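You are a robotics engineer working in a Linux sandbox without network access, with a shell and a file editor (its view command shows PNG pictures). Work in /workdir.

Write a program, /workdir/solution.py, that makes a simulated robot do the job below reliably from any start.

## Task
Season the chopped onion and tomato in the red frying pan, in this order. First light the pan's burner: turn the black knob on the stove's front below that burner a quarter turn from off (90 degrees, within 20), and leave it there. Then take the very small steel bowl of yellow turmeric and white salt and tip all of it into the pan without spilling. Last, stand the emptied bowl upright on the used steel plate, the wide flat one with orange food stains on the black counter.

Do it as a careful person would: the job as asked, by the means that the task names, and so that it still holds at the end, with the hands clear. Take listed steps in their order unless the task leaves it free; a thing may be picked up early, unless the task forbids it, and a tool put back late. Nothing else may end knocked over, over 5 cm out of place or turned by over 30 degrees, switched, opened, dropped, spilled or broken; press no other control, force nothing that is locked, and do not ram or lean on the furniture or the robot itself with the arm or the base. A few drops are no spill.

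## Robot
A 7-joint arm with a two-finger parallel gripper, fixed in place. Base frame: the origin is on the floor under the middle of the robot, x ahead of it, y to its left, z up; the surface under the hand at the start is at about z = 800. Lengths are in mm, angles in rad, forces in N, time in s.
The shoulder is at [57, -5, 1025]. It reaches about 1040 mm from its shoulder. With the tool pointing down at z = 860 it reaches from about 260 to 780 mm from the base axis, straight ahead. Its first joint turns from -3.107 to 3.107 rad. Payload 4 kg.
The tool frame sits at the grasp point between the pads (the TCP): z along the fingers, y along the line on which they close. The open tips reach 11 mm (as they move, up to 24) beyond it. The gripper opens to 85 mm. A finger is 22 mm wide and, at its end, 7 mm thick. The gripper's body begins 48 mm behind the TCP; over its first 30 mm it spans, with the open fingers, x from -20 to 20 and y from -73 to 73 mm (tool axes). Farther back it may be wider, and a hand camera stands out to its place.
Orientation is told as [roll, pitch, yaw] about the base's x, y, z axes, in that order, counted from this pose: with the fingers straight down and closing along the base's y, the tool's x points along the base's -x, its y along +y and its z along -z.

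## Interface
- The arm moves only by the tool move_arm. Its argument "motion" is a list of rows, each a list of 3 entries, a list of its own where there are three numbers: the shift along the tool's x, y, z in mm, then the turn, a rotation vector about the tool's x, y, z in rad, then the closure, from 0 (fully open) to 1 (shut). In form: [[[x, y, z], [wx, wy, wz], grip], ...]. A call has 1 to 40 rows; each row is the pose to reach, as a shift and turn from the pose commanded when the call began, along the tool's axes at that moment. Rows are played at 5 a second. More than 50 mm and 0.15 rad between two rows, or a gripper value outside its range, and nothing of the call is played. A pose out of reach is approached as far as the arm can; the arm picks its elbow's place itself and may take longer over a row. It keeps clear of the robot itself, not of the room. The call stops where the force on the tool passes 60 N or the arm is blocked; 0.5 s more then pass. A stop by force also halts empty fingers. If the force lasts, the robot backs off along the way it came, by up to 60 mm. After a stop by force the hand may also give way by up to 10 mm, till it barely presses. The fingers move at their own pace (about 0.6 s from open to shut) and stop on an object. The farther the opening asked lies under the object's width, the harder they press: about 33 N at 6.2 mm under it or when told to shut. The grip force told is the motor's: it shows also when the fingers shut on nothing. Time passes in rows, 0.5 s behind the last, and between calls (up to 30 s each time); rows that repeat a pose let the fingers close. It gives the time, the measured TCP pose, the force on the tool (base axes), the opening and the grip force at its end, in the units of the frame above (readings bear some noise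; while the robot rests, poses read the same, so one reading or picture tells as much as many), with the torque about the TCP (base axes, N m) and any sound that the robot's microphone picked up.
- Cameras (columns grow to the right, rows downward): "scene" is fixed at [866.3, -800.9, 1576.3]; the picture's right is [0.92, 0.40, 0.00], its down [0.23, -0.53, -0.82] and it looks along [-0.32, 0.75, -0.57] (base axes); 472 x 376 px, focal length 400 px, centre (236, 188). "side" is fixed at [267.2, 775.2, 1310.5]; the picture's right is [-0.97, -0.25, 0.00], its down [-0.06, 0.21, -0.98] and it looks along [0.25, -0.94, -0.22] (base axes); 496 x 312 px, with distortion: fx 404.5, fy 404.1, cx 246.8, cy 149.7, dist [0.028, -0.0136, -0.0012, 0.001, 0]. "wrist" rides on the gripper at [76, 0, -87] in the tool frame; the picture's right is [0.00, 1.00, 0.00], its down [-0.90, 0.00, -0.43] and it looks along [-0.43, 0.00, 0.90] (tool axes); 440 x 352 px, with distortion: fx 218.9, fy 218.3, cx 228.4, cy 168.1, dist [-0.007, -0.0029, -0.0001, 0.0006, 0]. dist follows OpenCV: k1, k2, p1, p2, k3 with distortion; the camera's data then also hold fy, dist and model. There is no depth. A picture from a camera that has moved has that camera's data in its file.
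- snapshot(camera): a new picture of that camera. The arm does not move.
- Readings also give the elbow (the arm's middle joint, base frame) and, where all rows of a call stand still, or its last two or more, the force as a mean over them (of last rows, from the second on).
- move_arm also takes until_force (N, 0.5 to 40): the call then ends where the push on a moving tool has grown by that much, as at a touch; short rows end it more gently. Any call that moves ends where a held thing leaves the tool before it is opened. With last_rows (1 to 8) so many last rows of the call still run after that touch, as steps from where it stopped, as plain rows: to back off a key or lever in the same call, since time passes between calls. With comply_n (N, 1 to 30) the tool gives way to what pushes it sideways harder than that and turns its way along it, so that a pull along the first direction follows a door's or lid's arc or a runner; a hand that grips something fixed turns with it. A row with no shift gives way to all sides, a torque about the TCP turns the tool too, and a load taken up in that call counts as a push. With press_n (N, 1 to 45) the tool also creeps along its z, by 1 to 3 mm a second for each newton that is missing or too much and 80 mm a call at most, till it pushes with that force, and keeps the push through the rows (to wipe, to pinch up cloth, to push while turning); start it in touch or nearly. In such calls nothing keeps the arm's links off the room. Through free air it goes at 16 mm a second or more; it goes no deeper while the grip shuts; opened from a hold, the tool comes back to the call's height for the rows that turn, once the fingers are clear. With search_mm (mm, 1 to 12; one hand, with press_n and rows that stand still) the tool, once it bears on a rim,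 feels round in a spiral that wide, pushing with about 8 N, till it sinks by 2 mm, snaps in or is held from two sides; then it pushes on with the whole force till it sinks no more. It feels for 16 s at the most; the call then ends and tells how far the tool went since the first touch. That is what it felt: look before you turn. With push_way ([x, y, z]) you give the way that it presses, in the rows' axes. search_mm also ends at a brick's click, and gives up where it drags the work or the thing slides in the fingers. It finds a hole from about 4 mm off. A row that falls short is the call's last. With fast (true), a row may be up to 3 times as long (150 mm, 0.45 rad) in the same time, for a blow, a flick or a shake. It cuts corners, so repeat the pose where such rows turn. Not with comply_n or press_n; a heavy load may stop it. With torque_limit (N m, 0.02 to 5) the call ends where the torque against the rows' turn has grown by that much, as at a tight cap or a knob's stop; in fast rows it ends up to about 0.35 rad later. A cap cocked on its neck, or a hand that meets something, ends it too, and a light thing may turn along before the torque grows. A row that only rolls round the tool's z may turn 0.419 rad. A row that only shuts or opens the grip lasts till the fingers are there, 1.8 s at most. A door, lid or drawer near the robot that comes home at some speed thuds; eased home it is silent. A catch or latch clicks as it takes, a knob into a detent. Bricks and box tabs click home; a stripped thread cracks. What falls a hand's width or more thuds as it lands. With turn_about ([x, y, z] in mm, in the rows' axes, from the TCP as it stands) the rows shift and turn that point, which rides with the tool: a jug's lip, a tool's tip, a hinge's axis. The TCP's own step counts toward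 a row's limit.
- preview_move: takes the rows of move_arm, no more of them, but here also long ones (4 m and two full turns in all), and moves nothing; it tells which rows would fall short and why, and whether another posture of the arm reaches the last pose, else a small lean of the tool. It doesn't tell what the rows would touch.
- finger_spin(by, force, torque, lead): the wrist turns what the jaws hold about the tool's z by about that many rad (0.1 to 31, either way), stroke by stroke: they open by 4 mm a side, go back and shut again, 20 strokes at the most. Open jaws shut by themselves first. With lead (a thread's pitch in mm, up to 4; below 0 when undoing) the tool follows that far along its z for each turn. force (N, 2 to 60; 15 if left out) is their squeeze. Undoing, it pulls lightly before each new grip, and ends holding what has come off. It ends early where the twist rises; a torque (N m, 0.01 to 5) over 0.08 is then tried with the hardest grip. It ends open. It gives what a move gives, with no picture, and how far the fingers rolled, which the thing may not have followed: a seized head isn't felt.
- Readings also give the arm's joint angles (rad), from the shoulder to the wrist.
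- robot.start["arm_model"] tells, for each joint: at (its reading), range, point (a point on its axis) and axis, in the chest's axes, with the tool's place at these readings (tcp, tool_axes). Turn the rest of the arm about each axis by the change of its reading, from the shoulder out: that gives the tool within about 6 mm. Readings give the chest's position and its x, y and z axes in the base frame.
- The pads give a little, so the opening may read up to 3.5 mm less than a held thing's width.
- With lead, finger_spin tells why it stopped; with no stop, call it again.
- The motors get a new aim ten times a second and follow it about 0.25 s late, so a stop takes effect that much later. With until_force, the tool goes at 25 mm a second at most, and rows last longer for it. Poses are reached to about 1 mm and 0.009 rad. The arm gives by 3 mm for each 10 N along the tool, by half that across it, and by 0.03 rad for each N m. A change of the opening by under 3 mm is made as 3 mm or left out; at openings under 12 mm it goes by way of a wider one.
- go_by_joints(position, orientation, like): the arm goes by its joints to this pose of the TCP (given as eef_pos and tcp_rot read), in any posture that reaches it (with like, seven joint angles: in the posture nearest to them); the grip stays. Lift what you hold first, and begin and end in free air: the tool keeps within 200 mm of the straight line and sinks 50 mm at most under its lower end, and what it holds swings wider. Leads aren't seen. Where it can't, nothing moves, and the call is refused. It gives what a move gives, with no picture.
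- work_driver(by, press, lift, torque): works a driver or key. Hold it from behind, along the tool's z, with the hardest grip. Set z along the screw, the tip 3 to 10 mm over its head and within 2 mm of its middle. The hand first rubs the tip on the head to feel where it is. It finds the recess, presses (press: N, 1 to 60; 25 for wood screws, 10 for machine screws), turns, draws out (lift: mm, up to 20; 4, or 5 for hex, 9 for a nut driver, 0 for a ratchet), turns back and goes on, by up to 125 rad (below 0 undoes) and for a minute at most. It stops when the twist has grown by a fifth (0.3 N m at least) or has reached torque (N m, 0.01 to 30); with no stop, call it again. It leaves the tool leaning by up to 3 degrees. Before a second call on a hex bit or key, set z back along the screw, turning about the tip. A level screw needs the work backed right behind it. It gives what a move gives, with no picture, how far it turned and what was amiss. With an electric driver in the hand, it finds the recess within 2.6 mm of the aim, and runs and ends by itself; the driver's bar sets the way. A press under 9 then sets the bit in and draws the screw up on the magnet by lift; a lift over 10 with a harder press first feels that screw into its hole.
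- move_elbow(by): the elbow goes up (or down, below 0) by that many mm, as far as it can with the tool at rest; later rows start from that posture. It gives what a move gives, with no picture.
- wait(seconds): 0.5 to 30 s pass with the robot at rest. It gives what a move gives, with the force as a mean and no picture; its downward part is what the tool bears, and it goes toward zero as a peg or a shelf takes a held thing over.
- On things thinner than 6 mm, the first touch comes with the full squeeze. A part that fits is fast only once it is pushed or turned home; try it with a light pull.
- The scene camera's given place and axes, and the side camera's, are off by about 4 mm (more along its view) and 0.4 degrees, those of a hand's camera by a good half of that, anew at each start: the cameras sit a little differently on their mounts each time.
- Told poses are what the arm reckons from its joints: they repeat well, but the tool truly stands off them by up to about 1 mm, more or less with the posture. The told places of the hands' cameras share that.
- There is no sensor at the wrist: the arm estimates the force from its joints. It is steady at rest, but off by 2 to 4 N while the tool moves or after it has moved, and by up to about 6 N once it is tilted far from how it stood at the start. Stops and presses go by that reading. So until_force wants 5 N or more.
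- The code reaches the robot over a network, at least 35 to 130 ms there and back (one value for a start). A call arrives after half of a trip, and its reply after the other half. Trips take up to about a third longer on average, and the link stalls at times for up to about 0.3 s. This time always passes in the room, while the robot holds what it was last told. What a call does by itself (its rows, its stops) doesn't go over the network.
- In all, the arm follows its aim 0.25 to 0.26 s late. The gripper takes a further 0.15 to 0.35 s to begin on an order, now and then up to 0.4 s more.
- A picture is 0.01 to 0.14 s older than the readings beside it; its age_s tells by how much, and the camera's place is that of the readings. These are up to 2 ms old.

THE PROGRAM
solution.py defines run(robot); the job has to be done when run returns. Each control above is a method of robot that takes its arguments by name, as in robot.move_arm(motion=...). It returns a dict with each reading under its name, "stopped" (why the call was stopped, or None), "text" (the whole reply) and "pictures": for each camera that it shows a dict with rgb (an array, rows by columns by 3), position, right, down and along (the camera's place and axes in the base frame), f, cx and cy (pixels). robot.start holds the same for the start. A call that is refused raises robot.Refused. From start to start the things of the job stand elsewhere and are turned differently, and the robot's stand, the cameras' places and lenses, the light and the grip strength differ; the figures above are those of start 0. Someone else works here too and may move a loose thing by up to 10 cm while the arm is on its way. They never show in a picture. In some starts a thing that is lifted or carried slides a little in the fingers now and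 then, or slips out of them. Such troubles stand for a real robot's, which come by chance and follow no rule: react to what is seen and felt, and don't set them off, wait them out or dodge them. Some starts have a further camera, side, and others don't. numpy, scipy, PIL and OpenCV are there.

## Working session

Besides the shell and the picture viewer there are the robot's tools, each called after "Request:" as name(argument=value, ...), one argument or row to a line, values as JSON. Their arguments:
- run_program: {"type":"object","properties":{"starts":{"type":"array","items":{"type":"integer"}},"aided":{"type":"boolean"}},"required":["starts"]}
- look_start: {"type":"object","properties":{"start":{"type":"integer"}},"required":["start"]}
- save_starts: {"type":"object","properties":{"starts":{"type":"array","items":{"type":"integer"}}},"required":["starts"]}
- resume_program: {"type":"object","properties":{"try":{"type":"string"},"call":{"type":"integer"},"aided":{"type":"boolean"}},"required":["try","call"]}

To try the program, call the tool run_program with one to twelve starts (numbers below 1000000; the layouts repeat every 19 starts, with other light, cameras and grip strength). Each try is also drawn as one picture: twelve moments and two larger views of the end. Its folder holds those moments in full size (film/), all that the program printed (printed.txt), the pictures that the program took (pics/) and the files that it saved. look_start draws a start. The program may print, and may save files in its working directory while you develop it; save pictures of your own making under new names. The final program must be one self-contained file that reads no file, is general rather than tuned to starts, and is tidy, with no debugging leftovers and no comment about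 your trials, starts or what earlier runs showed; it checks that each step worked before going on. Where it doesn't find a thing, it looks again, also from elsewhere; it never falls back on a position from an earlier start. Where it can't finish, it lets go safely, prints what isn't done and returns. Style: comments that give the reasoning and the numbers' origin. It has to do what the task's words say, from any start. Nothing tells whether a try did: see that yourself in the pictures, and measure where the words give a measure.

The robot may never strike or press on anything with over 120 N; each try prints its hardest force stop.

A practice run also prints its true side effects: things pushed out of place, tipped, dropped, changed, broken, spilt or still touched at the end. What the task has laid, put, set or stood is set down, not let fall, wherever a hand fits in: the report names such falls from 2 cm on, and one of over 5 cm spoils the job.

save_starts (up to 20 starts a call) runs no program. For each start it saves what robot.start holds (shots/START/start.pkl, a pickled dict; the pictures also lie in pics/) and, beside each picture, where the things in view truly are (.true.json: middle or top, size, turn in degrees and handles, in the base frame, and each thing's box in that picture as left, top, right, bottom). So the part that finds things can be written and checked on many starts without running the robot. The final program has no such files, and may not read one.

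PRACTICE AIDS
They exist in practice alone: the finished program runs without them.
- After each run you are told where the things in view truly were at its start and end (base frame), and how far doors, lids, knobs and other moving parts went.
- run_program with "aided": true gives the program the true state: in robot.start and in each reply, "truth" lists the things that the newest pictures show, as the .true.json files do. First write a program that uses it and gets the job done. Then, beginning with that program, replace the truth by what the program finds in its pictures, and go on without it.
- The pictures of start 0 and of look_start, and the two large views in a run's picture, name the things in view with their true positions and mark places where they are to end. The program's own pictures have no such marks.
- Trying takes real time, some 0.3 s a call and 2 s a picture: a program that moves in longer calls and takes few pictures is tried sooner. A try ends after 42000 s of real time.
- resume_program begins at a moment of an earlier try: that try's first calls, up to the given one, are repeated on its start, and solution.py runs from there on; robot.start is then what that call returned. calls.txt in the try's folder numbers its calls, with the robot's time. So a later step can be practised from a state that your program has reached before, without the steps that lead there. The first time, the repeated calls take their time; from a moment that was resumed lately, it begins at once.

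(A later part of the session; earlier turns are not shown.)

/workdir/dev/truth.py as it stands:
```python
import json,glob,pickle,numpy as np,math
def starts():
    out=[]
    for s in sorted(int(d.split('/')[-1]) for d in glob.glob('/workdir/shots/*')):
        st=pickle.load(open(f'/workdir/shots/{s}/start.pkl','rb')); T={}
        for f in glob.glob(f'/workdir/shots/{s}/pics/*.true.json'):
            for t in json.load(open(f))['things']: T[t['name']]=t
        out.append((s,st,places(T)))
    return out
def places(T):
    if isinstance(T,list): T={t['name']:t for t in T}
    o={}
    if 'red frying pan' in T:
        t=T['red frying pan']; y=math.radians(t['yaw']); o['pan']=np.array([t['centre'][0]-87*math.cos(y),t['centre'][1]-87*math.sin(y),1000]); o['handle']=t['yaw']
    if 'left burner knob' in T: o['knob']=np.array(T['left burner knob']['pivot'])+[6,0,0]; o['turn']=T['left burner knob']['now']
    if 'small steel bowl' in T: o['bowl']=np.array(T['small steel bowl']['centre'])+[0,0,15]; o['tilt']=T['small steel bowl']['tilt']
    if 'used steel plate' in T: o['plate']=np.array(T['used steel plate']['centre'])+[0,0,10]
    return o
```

```bash
cd /workdir && sed -n 421,900p dev/final.py
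```

```text
class Arm:
    """Moves given as poses in the base frame. A move that is stopped or falls short raises Trouble."""

    def __init__(self, robot):
        self.robot = robot
        self.chain = Chain(robot.start)
        self.grip = OPEN
        self.holding = False
        self.camera_offset = np.zeros(3)
        self.note(robot.start)

    def note(self, reply):
        self.position = np.array(reply["eef_pos"], float)
        self.rotation = Rotation.from_euler("xyz", reply["tcp_rot"]).as_matrix() @ TOOL_DOWN
        self.joints = np.array(reply["joint angles"], float)
        self.gap, self.stopped = reply["finger_gap"], reply["stopped"]

    def check(self, target=None):
        # The bowl is 69 wide at its rim and 48 at its foot.
        if self.holding and self.gap < 45:
            self.holding = False
            raise Slipped("the bowl slipped out of the fingers")
        if self.stopped:
            raise Trouble(f"the arm was stopped: {self.stopped}")
        if target is not None and np.linalg.norm(self.position - target) > 10:
            raise Trouble("the arm cannot reach the place")

    def play(self, poses, base=None, **options):
        """One call. Base is the pose last commanded, where a load has bent the arm away from it."""
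        position, rotation = base or (self.position, self.rotation)
        rows = [[(rotation.T @ (p - position)).tolist(),
                 Rotation.from_matrix(rotation.T @ r).as_rotvec().tolist(), self.grip] for p, r in poses]
        self.note(self.robot.move_arm(motion=rows, **options))

    def follow(self, poses, **options):
        for first in range(0, len(poses), 40):
            self.play(poses[first:first + 40], **options)
            self.check(poses[first:first + 40][-1][0])

    def move(self, position, rotation=None, step=40, **options):
        """A straight move that eases in and out, with at most step mm and 0.13 rad to a row."""
        twist = Rotation.from_matrix(np.eye(3) if rotation is None else self.rotation.T @ rotation).as_rotvec()
        length = max(np.linalg.norm(position - self.position) / step,
                     np.linalg.norm(twist) / min(step / 200, 0.13))
        count = math.ceil(length * math.pi / 2) or 1
        shares = (1 - np.cos(math.pi * np.arange(1, count + 1) / count)) / 2
        self.follow([(self.position + share * (position - self.position),
                      self.rotation @ Rotation.from_rotvec(share * twist).as_matrix()) for share in shares],
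                    **options)

    def travel(self, position, rotation, posture, hop=1.6):
        """A move by the joints into a posture. Hops of at most that many rad keep the TCP near a straight line."""
        first_joints, first_position = self.joints, self.position
        change = self.chain.solve(position, rotation, posture) - first_joints
        hops = math.ceil(np.abs(change).max() / hop)
        for done in range(1, hops + 1):
            joints = first_joints + change * done / hops
            p = first_position + (position - first_position) * done / hops
            r = rotation if done == hops else self.chain.pose(joints)[1]
            self.note(self.robot.go_by_joints(
                position=p.tolist(), orientation=Rotation.from_matrix(r @ TOOL_DOWN).as_euler("xyz").tolist(),
                like=self.chain.solve(p, r, joints).tolist()))
            self.check(p)

    def set_grip(self, closure):
        self.grip = closure
        self.play([(self.position, self.rotation)])

    def view(self, picture, hide_hand=True):
        """The view of a wrist picture taken at the present pose."""
        picture = dict(picture, position=picture["position"] - self.rotation @ self.camera_offset)
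        return View(picture, [solid @ self.rotation.T + self.position for solid in hand_solids(self.gap)
                              if hide_hand])

    def snapshot(self, camera="wrist"):
        return self.robot.snapshot(camera=camera)["pictures"][camera]

    def look(self):
        return self.view(self.snapshot())

    def room_views(self):
        """New views from the fixed cameras, each taken only when it is asked for."""
        return (View(self.snapshot(name)) for name in ("scene", "side") if name in self.robot.start["pictures"])


# ---------------------------------------------------------------- the job

class Cook:
    """The job's steps, and what has been found out so far."""

    # The bowl is held across its rim with the tool pitched 55 degrees. So the fingers stay off what it
    # stands on, the camera looks into it, and a roll of the wrist tips it.
    BOWL_PITCH = 55

    def __init__(self, robot):
        self.arm = Arm(robot)
        self.pan = self.frame = self.heading = self.knob = self.plate = None
        self.bowl = None            # the middle of its rim, where it last stood
        self.bowl_heading = None    # the tool's heading there
        self.lit = self.poured = self.placed = False

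    # ---- looking about

    def look_from_above(self, place, heading):
        """A view from 1200 high, over all that stands on the counter. The camera looks 13 degrees ahead of down."""
        self.arm.travel(at_height(place, COUNTER_Z + 400), aim(38, heading), CAMERA_ON_TOP)
        return self.arm.look()

    def sweep(self, finder, name):
        """Look for a thing with the fixed cameras, then with the hand's along the counter."""
        for view in self.arm.room_views():
            if (place := finder(view)) is not None:
                return place
        for reach, heading in ((520, 0), (480, -35), (480, 35), (420, -70), (420, 70)):
            if (place := finder(self.look_from_above(reach * level(heading), heading))) is not None:
                return place
        raise Trouble(f"the {name} was not found")

    def survey(self):
        """Find the pan and the way that the stove faces. Gives the view from above."""
        rough = self.sweep(find_pan, "frying pan")
        for back, left in ((250, -50), (190, 0), (280, 60)):
            view = self.look_from_above(rough + turn(UP, bearing(rough)) @ (-back, left, 0), bearing(rough))
            self.pan = find_pan(view)
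            if self.pan is not None:
                self.heading = stove_heading(view, self.pan)
                self.frame = turn(UP, self.heading)
                return view
        raise Trouble("the frying pan was not found from close by")

    # ---- the burner

    def before_knob(self, offset, pitch, heading, posture, hop=1.6):
        """Go to an offset (in, left, up) from the knob. Only beneath the hand does the camera face the knob."""
        self.arm.travel(self.knob + self.frame @ offset, aim(pitch, self.heading + heading, False), posture, hop)

    def light_burner(self):
        arm = self.arm
        from_above = self.survey()
        self.knob = at_height(self.pan - BURNER_DEPTH * level(self.heading), KNOB_Z)
        high = (-150, -60, 280), 35, 15, CAMERA_BENEATH     # the heading keeps the last joint off its limit
        self.before_knob(*high)
        # From here the black fingers stand out against the wall.
        picture = arm.snapshot()
        arm.camera_offset = camera_offset(View(picture), arm.position, arm.rotation, arm.gap)
        views = [arm.view(picture)]

        # The handle juts out at the height of the hand, which is 146 wide. Go down on its far side.
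        handle = self.frame.T @ level(handle_heading([from_above, views[0]], self.pan))
        if handle[0] < 0 and abs(handle[1]) < 0.2:
            raise Trouble("the pan's handle hangs over the knob")
        middle = (-110, -math.copysign(40, handle[1]), 90), 42, 5, AT_THE_KNOB
        facing = (-85, 0, 35), 46, 0, AT_THE_KNOB
        reach = 70      # far less than the 344 to the other burner's knob
        for stop in (middle, facing, None):
            knob = find_knob(views[-2:], self.frame, self.knob, reach)
            if knob is not None:
                self.knob, reach = knob, 15
            if stop:
                self.before_knob(*stop, hop=0.6)
                views.append(arm.look())
        if knob is None:
            raise Trouble("the burner's knob was not found")

        self.lit = self.ignite(views[-1], facing)
        self.before_knob(*middle)
        self.before_knob(*high, hop=0.6)
        if not self.lit:
            raise Trouble("no flame came, so the knob is left at off")

    def ignite(self, view, facing):
        """Turn the knob until it shows a quarter turn and the flame burns; else shut the gas off again."""
        for tries_left in range(TRIES - 1, -1, -1):
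            angle = knob_angle(view, self.frame, self.knob)
            if angle is None:
                raise Trouble("the knob's pointer is not to be seen")
            if abs(angle - 90) < 14 and flame_seen(view, self.pan):
                return True
            # The spark comes only on the way up from off. The hand stops 3 degrees short of level, where its
            # lower link is just clear of the counter.
            self.turn_knob(angle, (0, 87) if tries_left else (0,))
            self.arm.grip = OPEN
            self.before_knob(*facing)
            view = self.arm.look()
        return False

    def knob_pose(self, angle, back=0):
        """The hand on the knob's blade (11 thick, from 17 to 34 out of the front), or drawn back from it.

        It comes from above, pitched 55 degrees: flatter, the camera would meet the counter. Drawn back it
        steepens, or the wrist would come too near the shoulder. The fingers' leading corner (-11, 0, 23 in
        the tool frame) goes to the knob's axis, 2 short of the blade's foot.
        """
        tool = aim(55 - back / 6, 0, False)
        grasp = np.array([-19.0 - back, 0, 2]) - tool @ (-11, 0, 23)
        roll = self.frame @ turn((-1, 0, 0), angle)
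        return self.knob + roll @ grasp, roll @ tool

    def beside_knob(self, angle):
        """A pose on the way to or from the knob, raised so that the rolled hand keeps off the counter."""
        position, rotation = self.knob_pose(angle * 2 / 3, 35)
        return position + angle / 3 * UP, rotation

    def turn_knob(self, angle, targets):
        arm = self.arm
        arm.grip = 0.65 + 0.1 * min(angle / 90, 1)      # 30 to 21 wide: a rolled hand has less room
        if angle > 20:
            arm.move(*self.beside_knob(angle))
        arm.move(*self.knob_pose(angle, 26), step=25)
        arm.move(*self.knob_pose(angle), step=8)
        arm.set_grip(SHUT)
        if 7 < arm.gap < 16:
            # All in one call: a halt just past the spark could put the flame out and leave the gas on.
            angles = [angle]
            for target in targets:
                angles += list(np.linspace(angles[-1], target, math.ceil(abs(target - angles[-1]) / 5) + 1)[1:])
            arm.play([self.knob_pose(a) for a in angles[-40:]], base=self.knob_pose(angle))
            arm.check()
            angle = angles[-1]
        arm.set_grip(0.75)
        arm.move(*self.knob_pose(angle, 26), step=12)
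        arm.move(*self.beside_knob(angle), step=25)
        arm.grip = OPEN
        arm.move(self.knob + self.frame @ (-85, 0, 35), aim(46, self.heading, False))

    # ---- the bowl

    def reach_heading(self, place):
        """The tool's heading for a bowl at a place."""
        if place[2] > STOVE_TOP_Z:      # slanted toward the pan, so that the hand's body lies away from it
            return self.heading + math.copysign(25, (self.frame.T @ (self.pan - place))[1])

        def strain(heading):    # the arm bends freely with its wrist about 450 from the shoulder
            wrist = place - WRIST_LENGTH * aim(self.BOWL_PITCH, heading)[:, 2]
            return abs(np.linalg.norm(wrist - self.arm.chain.shoulder) - 450) + 0.3 * abs(heading - 25)

        return min(bearing(place) + np.arange(0, 125, 5), key=strain)

    def spot_bowl(self, near):
        """Look for the bowl from above, round the given place first."""
        full = not self.poured
        for offset in ((-40, 0, 0), (-120, -150, 0), (-120, 150, 0), (-220, -300, 0)):
            place = near + self.frame @ offset
            place *= max(1, 420 / apart(place, 0))      # nearer the base the arm would be cramped
            view = self.look_from_above(place, bearing(place))
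            if (pan := find_pan(view)) is not None:
                self.pan = pan
            if (bowl := find_bowl(view, place, 300, full)) is not None:
                return bowl
        raise Trouble("the bowl was not found standing upright" + " with its spices" * full)

    def close_in(self):
        """Bring the open fingers round the bowl, looking at each stage. False if it is no longer there."""
        arm = self.arm
        stages = [(70, 90, 35, 40), (50, 0, self.BOWL_PITCH, 25), (4, -2, self.BOWL_PITCH, 10)]
        stage = 0
        for _ in range(4 * TRIES):
            if stage == 0:
                self.bowl_heading = self.reach_heading(self.bowl)
            back, up, pitch, step = stages[stage]
            along = aim(self.BOWL_PITCH, self.bowl_heading)[:, 2]
            arm.move(self.bowl - back * along + up * UP, aim(pitch, self.bowl_heading), step)
            view = arm.look()
            bowl = find_bowl(view, self.bowl, 130, not self.poured)
            # The open fingers leave 8 to either side of the bowl.
            if bowl is not None and np.linalg.norm(bowl - self.bowl) < (15, 8, 5)[stage]:
                self.bowl, stage = bowl, stage + 1
                if stage == len(stages):
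                    return True
                continue
            for back, up, pitch, step in stages[:stage][::-1]:
                arm.move(self.bowl - back * along + up * UP, aim(pitch, self.bowl_heading), step)
            if bowl is None:
                return False
            self.bowl, stage = bowl, 0
        raise Trouble("the bowl does not stay in its place")

    def in_hand(self):
        """A new view, and in it the middle of the held bowl's rim and its axis (None if it is not made out)."""
        view = self.arm.view(self.arm.snapshot(), hide_hand=False)
        return view, find_held_bowl(view, self.arm.position + 4 * self.arm.rotation[:, 2] + 2 * UP, not self.poured)

    def held_well(self):
        _, held = self.in_hand()
        return (held is not None and np.linalg.norm(held[0] - self.arm.position) < 18
                and held[1][2] > math.cos(math.radians(22)))

    def take_bowl(self):
        """Grip the bowl and lift it by 30. One that sits badly is put back and gripped anew."""
        arm = self.arm
        known = False
        for _ in range(TRIES):
            if not known:
                self.bowl = self.spot_bowl(self.pan - 180 * level(self.heading + 30) if self.bowl is None else self.bowl)
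            known = self.close_in()
            if not known:
                continue
            arm.set_grip(SHUT)      # the full force: under a lighter grip the bowl can swing on its rim
            if arm.gap < 55:
                self.release()
                continue
            arm.holding = True
            arm.move(arm.position + 30 * UP - 12 * level(self.bowl_heading), step=6)
            if self.held_well():
                return
            self.set_down(self.bowl)
        raise Trouble("the bowl could not be gripped well")

    def set_down(self, rim):
        """Lower the bowl till its foot touches, with its rim at about the given place, and let go."""
        arm = self.arm
        over = rim - 3 * level(bearing(arm.rotation[:, 2]))
        arm.move(over + 14 * UP, step=12)
        # The force reading drifts by up to 4 N, so a touch is 6 N, and one that comes early is felt for again.
        for _ in range(3):
            heights = np.arange(arm.position[2] - 2, rim[2] - 14, -2.0)
            arm.play([(at_height(over, z), arm.rotation) for z in heights], until_force=6)
            if arm.position[2] < rim[2] + 6:
                break
        self.release()

    def release(self):
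        arm = self.arm
        arm.holding = False
        arm.set_grip(OPEN)
        arm.move(arm.position - 50 * arm.rotation[:, 2] + 10 * UP, step=15)

    # ---- pouring

    def pour_pose(self, tip):
        """The pose that tips the bowl by that angle, its lip over the pan's middle and as low as the hand allows.

        The lip lies 40 degrees to the right of the tool's heading, and the heading is kept. So the wrist
        mostly rolls, and the hand stays on the robot's side of the pan, away from the wall.
        """
        heading = self.pour_heading
        lip = level(heading - 40)
        tipped = turn(np.cross(UP, lip), tip)
        tool = aim(self.BOWL_PITCH, heading)
        tipped = turn(UP, heading - bearing(tipped @ tool[:, 2])) @ tipped
        rotation = tipped @ tool
        lowest = np.min(HAND_BALLS[:, :3] @ rotation[2] - HAND_BALLS[:, 3])
        # The bowl's foot swings 46 round the TCP; the handle stands 20 over the rim.
        height = PAN_RIM_Z + max(64, 24 - lowest)
        return at_height(self.pan - tipped @ lip * BOWL_RADIUS, height), rotation

    def pour(self):
        arm = self.arm
        self.pour_heading = self.heading + 25
        over, rotation = self.pour_pose(0)
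        arm.move(at_height(arm.position, over[2]), step=15)
        # Look once more where the pan is, from beside it and with the bowl out of the way.
        if (pan := find_pan(arm.look())) is not None:
            self.pan = pan
        arm.move(*self.pour_pose(0), step=20)
        # The powder begins to slide past 90 degrees and has gone by 120; the rest is for a bowl that sits askew.
        for most, shakes in ((140, 0), (150, 3), (150, 5)):
            arm.follow([self.pour_pose(tip) for tip in np.linspace(0, most, 41)[1:]])
            arm.follow([self.pour_pose(most - 6 * (row % 2)) for row in range(2 * shakes + 1)] + [self.pour_pose(most)] * 4)
            arm.follow([self.pour_pose(tip) for tip in np.linspace(most, 0, 33)[1:]])
            self.poured = True
            view, held = self.in_hand()
            held = held or (arm.position, UP)
            print('left', turmeric_left(view, *held))
            self.poured = turmeric_left(view, *held) < 2    # less than a grain
            if self.poured:
                return
        raise Trouble("some spice stays in the bowl")

    # ---- the plate

    def stand_on_plate(self):
        arm = self.arm
        if apart(arm.position, self.pan) < 230:     # back over the rim before going down
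            arm.move(at_height(self.pan - 230 * level(self.heading + 25), max(arm.position[2], PAN_RIM_Z + 60)), step=25)
        for view in arm.room_views():
            if (plate := find_plate(view)) is not None:
                self.plate = plate
                break
        # Come down in stages, and follow the plate if it has been moved meanwhile.
        stages = [(60, 160), (20, 70)]
        stage = 0
        for _ in range(3 * TRIES):
            rim = at_height(self.plate, PLATE_FLOOR_Z + BOWL_HEIGHT)
            if stage == len(stages):
                break
            heading = self.reach_heading(rim)
            back, up = stages[stage]
            arm.move(rim - back * level(heading) + up * UP, aim(self.BOWL_PITCH, heading), step=25)
            plate = fit_plate(arm.look(), self.plate, 130)
            if plate is None:
                plate = next((p for p in map(find_plate, arm.room_views()) if p is not None), None)
            if plate is None:
                raise Trouble("the plate is no longer to be seen")
            stage = stage + 1 if apart(plate, self.plate) < 30 else 0
            self.plate = plate
        else:
            raise Trouble("the plate does not stay in its place")
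        self.set_down(rim)
        self.bowl, self.bowl_heading = rim, heading

        view = arm.look()
        bowl, plate = find_bowl(view, rim, 100, False), fit_plate(view, self.plate, 130)
        print('end', bowl, plate)
        # The plate's flat floor has a radius of 95, the bowl's foot one of 24.
        self.placed = bowl is not None and apart(bowl, self.plate if plate is None else plate) < 65
        arm.move(arm.position + 100 * UP, aim(40, heading))

    def season(self):
        self.plate = self.sweep(find_plate, "used plate")
        for _ in range(TRIES):
            try:
                self.take_bowl()
                if not self.poured:
                    self.pour()
                self.stand_on_plate()
            except Slipped as slip:
                print(f"{slip}; looking for it")
                self.bowl = self.arm.position
                self.arm.set_grip(OPEN)
                self.arm.move(at_height(self.arm.position, max(self.arm.position[2], PAN_RIM_Z + 100)))
            if self.placed:
                return
        raise Trouble("the bowl would not stand on the plate")

    def withdraw(self):
        """After trouble: put a held bowl back where it stood, open the hand and draw it clear."""
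        arm = self.arm
        if arm.holding:
            height = max(arm.position[2], PAN_RIM_Z + 100)
            arm.move(at_height(arm.position, height), step=20)
            arm.move(arm.position, aim(self.BOWL_PITCH, bearing(arm.rotation[:, 2])), step=20)
            arm.move(at_height(self.bowl, height), aim(self.BOWL_PITCH, self.bowl_heading), step=20)
            self.set_down(self.bowl)
        else:
            arm.set_grip(min(arm.grip, 0.75))
            arm.move(arm.position - 30 * arm.rotation[:, 2] + 10 * UP, step=12)


def run(robot):
    cook = Cook(robot)
    try:
        cook.light_burner()
        cook.season()
    except (Trouble, robot.Refused) as trouble:
        print(f"Stopping: {trouble}.")
        try:
            cook.withdraw()
        except (Trouble, robot.Refused) as further:
            print(f"The hand could not be drawn clear: {further}.")
    for done, step in ((cook.lit, "lighting the burner"), (cook.poured, "tipping the spices into the pan"),
                       (cook.placed, "standing the bowl on the plate")):
        print(f"{'Done' if done else 'NOT done'}: {step}.")
```

```bash
cd /workdir && sed -n 901,1400p dev/final.py; cat dev/harness.py dev/build.sh dev/load.py
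```

```text
# ---- development harness
import pickle as _pk, sys as _sys, time as _time
class _Spy:
    def __init__(s,r): s._r=r; s.start=r.start; s.Refused=r.Refused; s.log=[]; s.truth={t['name']:t for t in r.start.get('truth',[])}; s.calls=[]; s.n=0; s.last=r.start
    def __getattr__(s,n):
        f=getattr(s._r,n)
        def g(**k):
            fr=_sys._getframe(1); names=[]
            while fr and fr.f_code.co_name not in ('run','_run'): names.append(f'{fr.f_code.co_name}'); fr=fr.f_back
            tag='/'.join(x for x in names[::-1] if x not in ('look','play','follow','<listcomp>','<lambda>'))
            rep=f(**k); s.n+=1
            for t in rep.get('truth',[]): s.truth[t['name']]=t
            if 'eef_pos' in rep:
                s.last=rep; heard=[l for l in rep['text'].split('\n') if 'heard' in l]
                s.calls.append(f"{s.n} {rep['time_s']:.1f} {n} {tag} p={np.round(rep['eef_pos']).astype(int).tolist()} q={np.round(rep['joint angles'],2).tolist()} ez={rep['elbow'][2]:.0f} F={rep['force']} gap={rep['finger_gap']} {rep['stopped'] or ''} {heard or ''}")
            if n=='snapshot':
                s.log.append((tag,rep['pictures'][k['camera']],list(s.truth.values()),np.array(s.last['eef_pos']),Rotation.from_euler('xyz',s.last['tcp_rot']).as_matrix()@TOOL_DOWN,s.last['finger_gap'],k['camera'],s.n))
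            return rep
        return g
_run=run
def run(robot):
    global SPY
    SPY=spy=_Spy(robot)
    try: _run(spy)
    finally:
        _pk.dump(spy.log,open('log.pkl','wb')); open('trace.txt','w').write('\n'.join(spy.calls)+'\n')
#!/bin/bash
cd /workdir; cat dev/final.py $1 dev/harness.py > solution.py; python3 -c "import ast;ast.parse(open('solution.py').read())"
import sys,glob; sys.path[:0]=['/workdir/dev','/workdir']
exec(compile(open('/workdir/dev/final.py').read(),'/workdir/dev/final.py','exec'))
from truth import *; from lg import *
np.set_printoptions(precision=1,suppress=True,linewidth=170)
def rpyR(rpy): return Rotation.from_euler('xyz',rpy).as_matrix()@TOOL_DOWN
def sview(st,cam): return View(st['pictures'][cam], hs(np.array(st['eef_pos']),rpyR(st['tcp_rot']),st['finger_gap']) if cam=='wrist' else ())
def lview(e):
    gap=e[5] if len(e)>5 else (68 if e[0][0] in 'hpt' else 85)
    return View(e[1],hs(e[3],e[4],gap) if len(e)<7 or e[6]=='wrist' else ())
def show(v,pts=(),mask=True):
    im=cv2.cvtColor(v.grey.astype(np.uint8),cv2.COLOR_GRAY2BGR); im=cv2.resize(im,None,fx=2,fy=2,interpolation=cv2.INTER_CUBIC)
    if mask:
        c,_=cv2.findContours(cv2.resize(v.hidden,None,fx=2,fy=2,interpolation=0),0,1); cv2.drawContours(im,c,-1,(255,0,255),1)
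    for P,col in pts:
        for u in v.project(np.array(P).reshape(-1,3)): cv2.circle(im,tuple(np.round((u+.25)*2).astype(int).tolist()),1,col,-1)
    return im
def hs(p,R,gap): return [s@R.T+p for s in hand_solids(gap)]
```

Request:
run_program(
  starts=[0,8],
  aided=true,
)

```text
start 0: the program ran to its end; ended at 118 s after 57 calls; force stops 0; side effects: none; picture: runs/023_start0/film.png
truly, at the start (base frame, mm): left burner knob middle [657.0, 0.0, 868.0], turned to 0.0 degrees (shut 0.0, open 180.0); small steel bowl middle [721.0, -116.0, 933.0], turned -90.0 degrees; red frying pan middle [749.0, 46.0, 978.0], turned 155.0 degrees; used steel plate middle [365.0, -252.0, 811.0], turned 77.0 degrees
truly, at the end (base frame, mm): left burner knob middle [657.0, 0.0, 868.0], turned to 86.9 degrees (shut 0.0, open 180.0); small steel bowl middle [369.0, -253.0, 819.0], turned -67.0 degrees; red frying pan middle [749.0, 46.0, 978.0], turned 155.0 degrees; used steel plate middle [365.0, -252.0, 811.0], turned 77.0 degrees; serving spoon middle [570.0, -250.0, 811.0], turned 86.0 degrees; right burner knob middle [657.0, -344.0, 868.0], turned to 0.0 degrees (shut 0.0, open 180.0); sponge middle [560.0, -550.0, 816.0]; wooden spatula middle [400.0, 71.0, 804.0], turned -90.0 degrees
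truly, parts that move: left burner knob turns from 0 (shut) to 180 (open) degrees: 0 at the start, 0 to 86.9 on the way, 86.9 at the end; right burner knob turns from 0 (shut) to 180 (open) degrees: 0 at the start, 0 to 0 on the way, 0 at the end
left 0.0
end [ 368.75945712 -253.30390499  833.        ] [ 365.73234083 -252.60279349  819.92711446]
Done: lighting the burner.
Done: tipping the spices into the pan.
Done: standing the bowl on the plate.

start 8: the program ran to its end; ended at 121 s after 57 calls; force stops 0; side effects: none; picture: runs/023_start8/film.png
truly, at the start (base frame, mm): left burner knob middle [607.0, -50.0, 868.0], turned to 0.0 degrees (shut 0.0, open 180.0); small steel bowl middle [671.0, -166.0, 933.0], turned -90.0 degrees; red frying pan middle [699.0, -4.0, 978.0], turned 155.0 degrees; used steel plate middle [322.0, -462.0, 811.0], turned 87.0 degrees; wooden spatula middle [350.0, 21.0, 804.0], turned -90.0 degrees
truly, at the end (base frame, mm): left burner knob middle [607.0, -50.0, 868.0], turned to 86.4 degrees (shut 0.0, open 180.0); small steel bowl middle [324.0, -463.0, 819.0], turned -121.0 degrees; red frying pan middle [699.0, -4.0, 978.0], turned 155.0 degrees; used steel plate middle [322.0, -462.0, 811.0], turned 87.0 degrees; sponge middle [510.0, -600.0, 816.0]; right burner knob middle [607.0, -394.0, 868.0], turned to 0.0 degrees (shut 0.0, open 180.0); serving spoon middle [520.0, -300.0, 811.0], turned 86.0 degrees
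truly, parts that move: left burner knob turns from 0 (shut) to 180 (open) degrees: 0 at the start, 0 to 86.4 on the way, 86.4 at the end; right burner knob turns from 0 (shut) to 180 (open) degrees: 0 at the start, 0 to 0 on the way, 0 at the end
left 0.0
end [ 325.49454432 -463.8741456   833.        ] [ 324.50971086 -462.87424761  820.54059912]
Done: lighting the burner.
Done: tipping the spices into the pan.
Done: standing the bowl on the plate.
```

View /workdir/runs/023_start0/film.png

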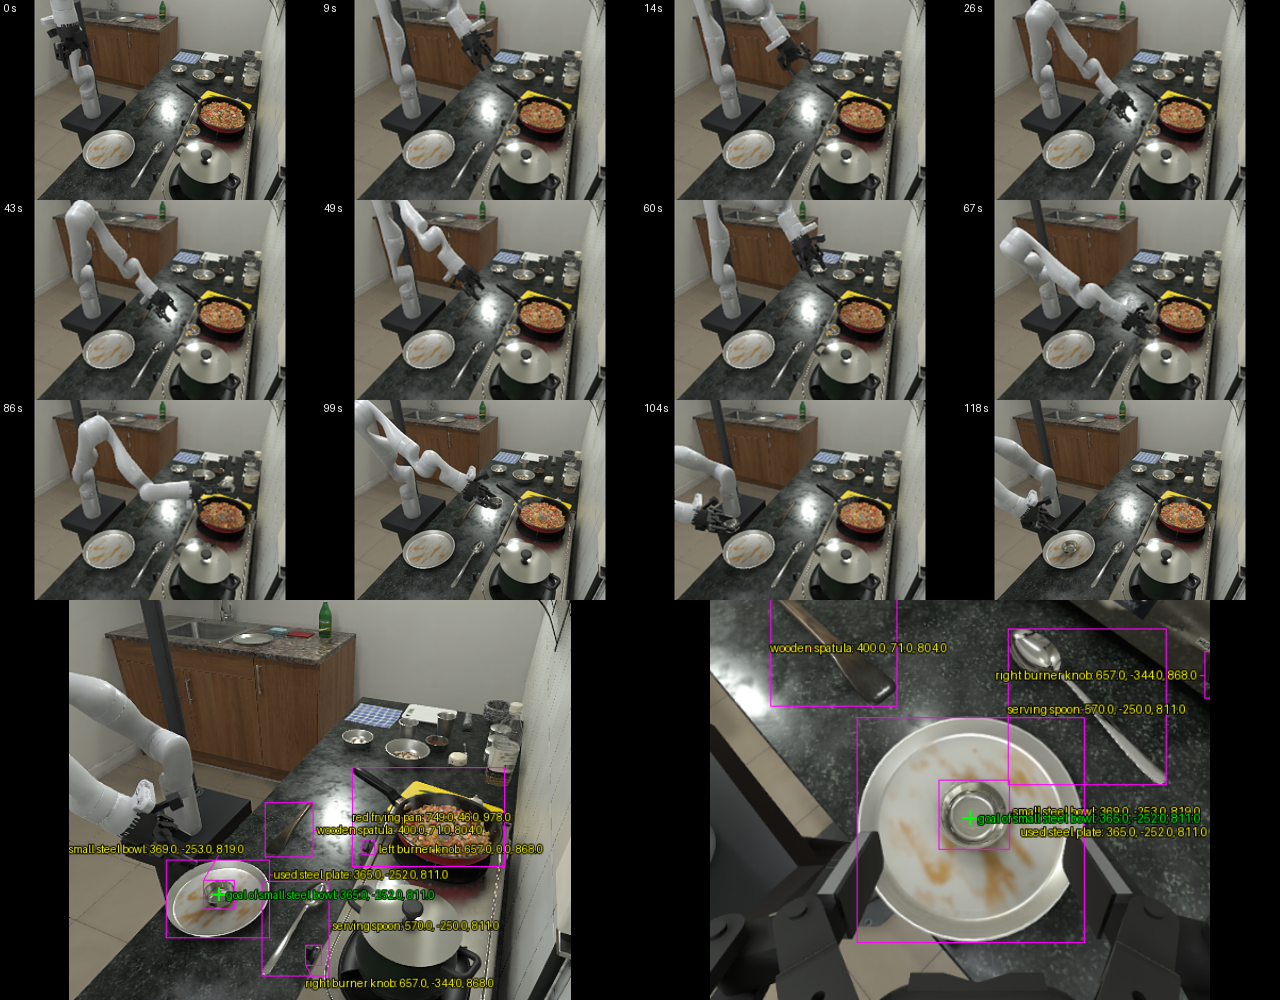

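```bash
cd /workdir && cat runs/023_start0/trace.txt | cut -c1-230; ls runs/023_start0 runs/023_start0/film
```

```text
2 4.3 go_by_joints light_burner/survey/look_from_above/travel p=[432, -150, 1221] q=[-0.31, -0.02, 0.1, 1.37, -0.02, 1.46, -1.15] ez=1446 F=[0.3, 0.0, -0.5] gap=85.3  
3 8.9 go_by_joints light_burner/survey/look_from_above/travel p=[579, -52, 1201] q=[-0.19, 0.04, -0.04, 1.53, -0.12, 0.92, 0.2] ez=1445 F=[-0.4, -0.7, 0.0] gap=85.3  
5 14.1 go_by_joints light_burner/before_knob/travel p=[552, -52, 1174] q=[-0.2, 0.02, 0.04, 1.61, -0.26, 0.94, -1.11] ez=1445 F=[0.5, 0.4, 0.8] gap=85.3  
6 18.6 go_by_joints light_burner/before_knob/travel p=[527, -52, 1148] q=[-0.23, -0.0, 0.09, 1.71, -0.4, 0.94, -2.4] ez=1446 F=[1.2, -0.7, 0.7] gap=85.3  
8 21.0 go_by_joints light_burner/before_knob/travel p=[542, -47, 1055] q=[-0.47, 0.08, -0.19, 1.98, -0.55, 0.55, -2.26] ez=1444 F=[-0.1, 0.2, 1.2] gap=85.3  
9 23.4 go_by_joints light_burner/before_knob/travel p=[558, -42, 962] q=[-0.77, 0.31, -0.68, 2.2, -0.61, -0.02, -2.25] ez=1427 F=[1.1, 0.0, 0.3] gap=85.3  
11 26.0 go_by_joints light_burner/before_knob/travel p=[587, 0, 902] q=[-0.6, 0.59, -0.8, 2.27, -0.73, -0.55, -2.26] ez=1377 F=[-0.3, -0.1, 0.6] gap=85.3  
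13 27.9 move_arm light_burner/ignite/turn_knob/move p=[602, 0, 877] q=[-0.58, 0.77, -0.82, 2.31, -0.54, -0.82, -2.36] ez=1331 F=[0.0, -0.5, 0.0] gap=29.6  
14 29.7 move_arm light_burner/ignite/turn_knob/move p=[629, 0, 875] q=[-0.58, 0.85, -0.82, 2.28, -0.45, -0.9, -2.38] ez=1307 F=[-1.1, -0.3, 0.8] gap=29.6  
15 30.9 move_arm light_burner/ignite/turn_knob/set_grip p=[628, 0, 874] q=[-0.58, 0.85, -0.82, 2.28, -0.44, -0.91, -2.38] ez=1306 F=[-3.5, 0.3, 1.5] gap=10.7  
16 35.3 move_arm light_burner/ignite/turn_knob p=[628, 7, 869] q=[0.36, 1.19, -0.22, 2.04, -1.06, -1.76, -1.58] ez=1183 F=[-2.0, -2.4, 0.6] gap=10.7  
17 36.3 move_arm light_burner/ignite/turn_knob/set_grip p=[628, 7, 868] q=[0.36, 1.19, -0.22, 2.04, -1.05, -1.76, -1.59] ez=1183 F=[-0.1, -1.2, -0.3] gap=20.9  
18 37.7 move_arm light_burner/ignite/turn_knob/move p=[602, 8, 870] q=[0.43, 1.18, -0.21, 2.05, -1.2, -1.75, -1.61] ez=1187 F=[2.0, -0.6, -1.2] gap=20.9  
19 39.7 move_arm light_burner/ignite/turn_knob/move p=[593, 7, 901] q=[0.24, 0.85, -0.41, 2.18, -1.19, -1.44, -1.75] ez=1303 F=[2.0, -0.8, -0.8] gap=20.9  
20 42.9 move_arm light_burner/ignite/turn_knob/move p=[587, 0, 903] q=[-0.6, 0.6, -0.82, 2.27, -0.75, -0.56, -2.24] ez=1376 F=[-0.6, 0.0, -1.0] gap=85.3  
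21 43.8 go_by_joints light_burner/ignite/before_knob/travel p=[587, 0, 904] q=[-0.6, 0.59, -0.82, 2.27, -0.75, -0.56, -2.24] ez=1376 F=[-0.7, 0.2, -0.2] gap=85.3  
23 46.3 go_by_joints light_burner/before_knob/travel p=[562, -40, 959] q=[-0.74, 0.32, -0.66, 2.2, -0.62, -0.05, -2.25] ez=1425 F=[0.0, 2.0, -0.1] gap=85.3  
24 48.7 go_by_joints light_burner/before_knob/travel p=[542, -50, 1054] q=[-0.79, 0.09, -0.51, 2.0, -0.6, 0.5, -2.21] ez=1444 F=[-0.1, -0.5, -1.2] gap=85.3  
25 50.8 go_by_joints light_burner/before_knob/travel p=[522, -60, 1149] q=[-0.8, 0.01, -0.44, 1.71, -0.42, 0.95, -2.36] ez=1446 F=[0.4, 0.5, -1.8] gap=85.3  
27 55.2 go_by_joints season/take_bowl/spot_bowl/look_from_above/travel p=[579, -71, 1174] q=[-0.45, 0.1, -0.22, 1.53, -0.21, 0.94, -1.2] ez=1444 F=[0.3, 0.1, 0.2] gap=85.3  
28 59.6 go_by_joints season/take_bowl/spot_bowl/look_from_above/travel p=[636, -82, 1200] q=[-0.1, 0.18, 0.06, 1.38, -0.04, 0.92, 0.05] ez=1439 F=[-0.2, -0.2, -0.1] gap=85.3  
30 62.1 move_arm season/take_bowl/close_in/move p=[668, -141, 1078] q=[-0.66, 0.5, -0.34, 1.31, -0.34, 0.95, 0.96] ez=1396 F=[0.1, 0.6, 0.1] gap=85.3  
32 64.4 move_arm season/take_bowl/close_in/move p=[683, -134, 977] q=[-1.06, 0.77, -0.83, 1.72, -0.75, 0.34, 1.66] ez=1331 F=[0.0, 0.1, -0.8] gap=85.3  
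34 66.9 move_arm season/take_bowl/close_in/move p=[718, -118, 948] q=[-0.97, 0.86, -0.83, 1.68, -0.75, 0.24, 1.67] ez=1304 F=[-0.9, -0.7, 0.5] gap=85.3  
36 69.0 move_arm season/take_bowl/set_grip p=[717, -118, 948] q=[-0.97, 0.86, -0.83, 1.68, -0.75, 0.24, 1.67] ez=1304 F=[-0.9, -0.3, 0.2] gap=68.7  
37 71.4 move_arm season/take_bowl/move p=[707, -123, 978] q=[-0.99, 0.78, -0.8, 1.67, -0.74, 0.31, 1.61] ez=1329 F=[1.0, 0.3, -2.9] gap=68.7  
39 74.0 move_arm season/pour/move p=[706, -123, 1055] q=[-0.94, 0.61, -0.7, 1.58, -0.7, 0.5, 1.43] ez=1371 F=[-0.6, -0.7, -1.3] gap=68.7  
41 77.7 move_arm season/pour/move p=[794, 18, 1056] q=[-0.48, 0.65, -0.52, 1.45, -0.63, 0.34, 1.14] ez=1362 F=[-1.6, -0.3, -0.4] gap=68.7  
42 86.3 move_arm season/pour p=[814, -15, 1122] q=[-0.5, 0.76, -0.33, 1.65, -2.22, 0.92, 0.0] ez=1332 F=[0.1, -0.2, -2.3] gap=68.4  
43 88.0 move_arm season/pour p=[814, -13, 1124] q=[-0.5, 0.75, -0.33, 1.65, -2.22, 0.92, 0.0] ez=1333 F=[0.0, 0.1, -2.2] gap=68.4  
44 95.2 move_arm season/pour p=[794, 18, 1054] q=[-0.5, 0.65, -0.54, 1.45, -0.6, 0.34, 1.12] ez=1361 F=[0.3, -0.4, -1.7] gap=67.6  
46 98.7 move_arm season/stand_on_plate/move p=[620, -89, 1054] q=[-1.25, 0.54, -1.03, 1.88, -0.72, 0.37, 1.5] ez=1389 F=[0.5, 1.2, -0.9] gap=67.6  
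48 104.2 move_arm season/stand_on_plate/move p=[331, -300, 995] q=[-1.92, 0.83, -0.94, 1.61, -0.28, 1.3, 1.97] ez=1312 F=[-0.2, 1.4, -1.1] gap=67.6  
50 106.8 move_arm season/stand_on_plate/move p=[352, -267, 904] q=[-1.86, 0.95, -0.89, 1.78, -0.24, 1.03, 2.05] ez=1274 F=[0.5, -0.7, 0.4] gap=67.6  
52 109.4 move_arm season/stand_on_plate/set_down/move p=[363, -255, 849] q=[-1.81, 1.06, -0.85, 1.82, -0.21, 0.9, 2.1] ez=1236 F=[-0.6, 0.0, 0.8] gap=67.6  
53 111.8 move_arm season/stand_on_plate/set_down p=[364, -255, 837] q=[-1.8, 1.08, -0.84, 1.82, -0.2, 0.87, 2.11] ez=1227 F=[-1.1, -0.7, 1.9] gap=67.6 stopped in row 9: the force on the tool changed by as much as was asked; the co
54 113.0 move_arm season/stand_on_plate/set_down/release/set_grip p=[364, -255, 837] q=[-1.8, 1.08, -0.84, 1.82, -0.2, 0.87, 2.11] ez=1227 F=[-0.9, -0.7, 1.3] gap=85.3  
55 114.8 move_arm season/stand_on_plate/set_down/release/move p=[335, -284, 876] q=[-1.87, 1.01, -0.85, 1.74, -0.2, 1.04, 2.09] ez=1251 F=[0.1, 0.3, -0.9] gap=85.3  
57 117.7 move_arm season/stand_on_plate/move p=[335, -284, 975] q=[-1.83, 0.66, -0.89, 1.7, -0.2, 1.18, 1.89] ez=1361 F=[0.7, -0.4, -1.3] gap=85.3  
runs/023_start0:
calls.txt
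film
film.png
log.pkl
pics
printed.txt
solution.py
trace.txt

runs/023_start0/film:
00_0s.png
01_9s.png
02_14s.png
03_26s.png
04_43s.png
05_49s.png
06_60s.png
07_67s.png
08_86s.png
09_99s.png
10_104s.png
11_118s.png
```

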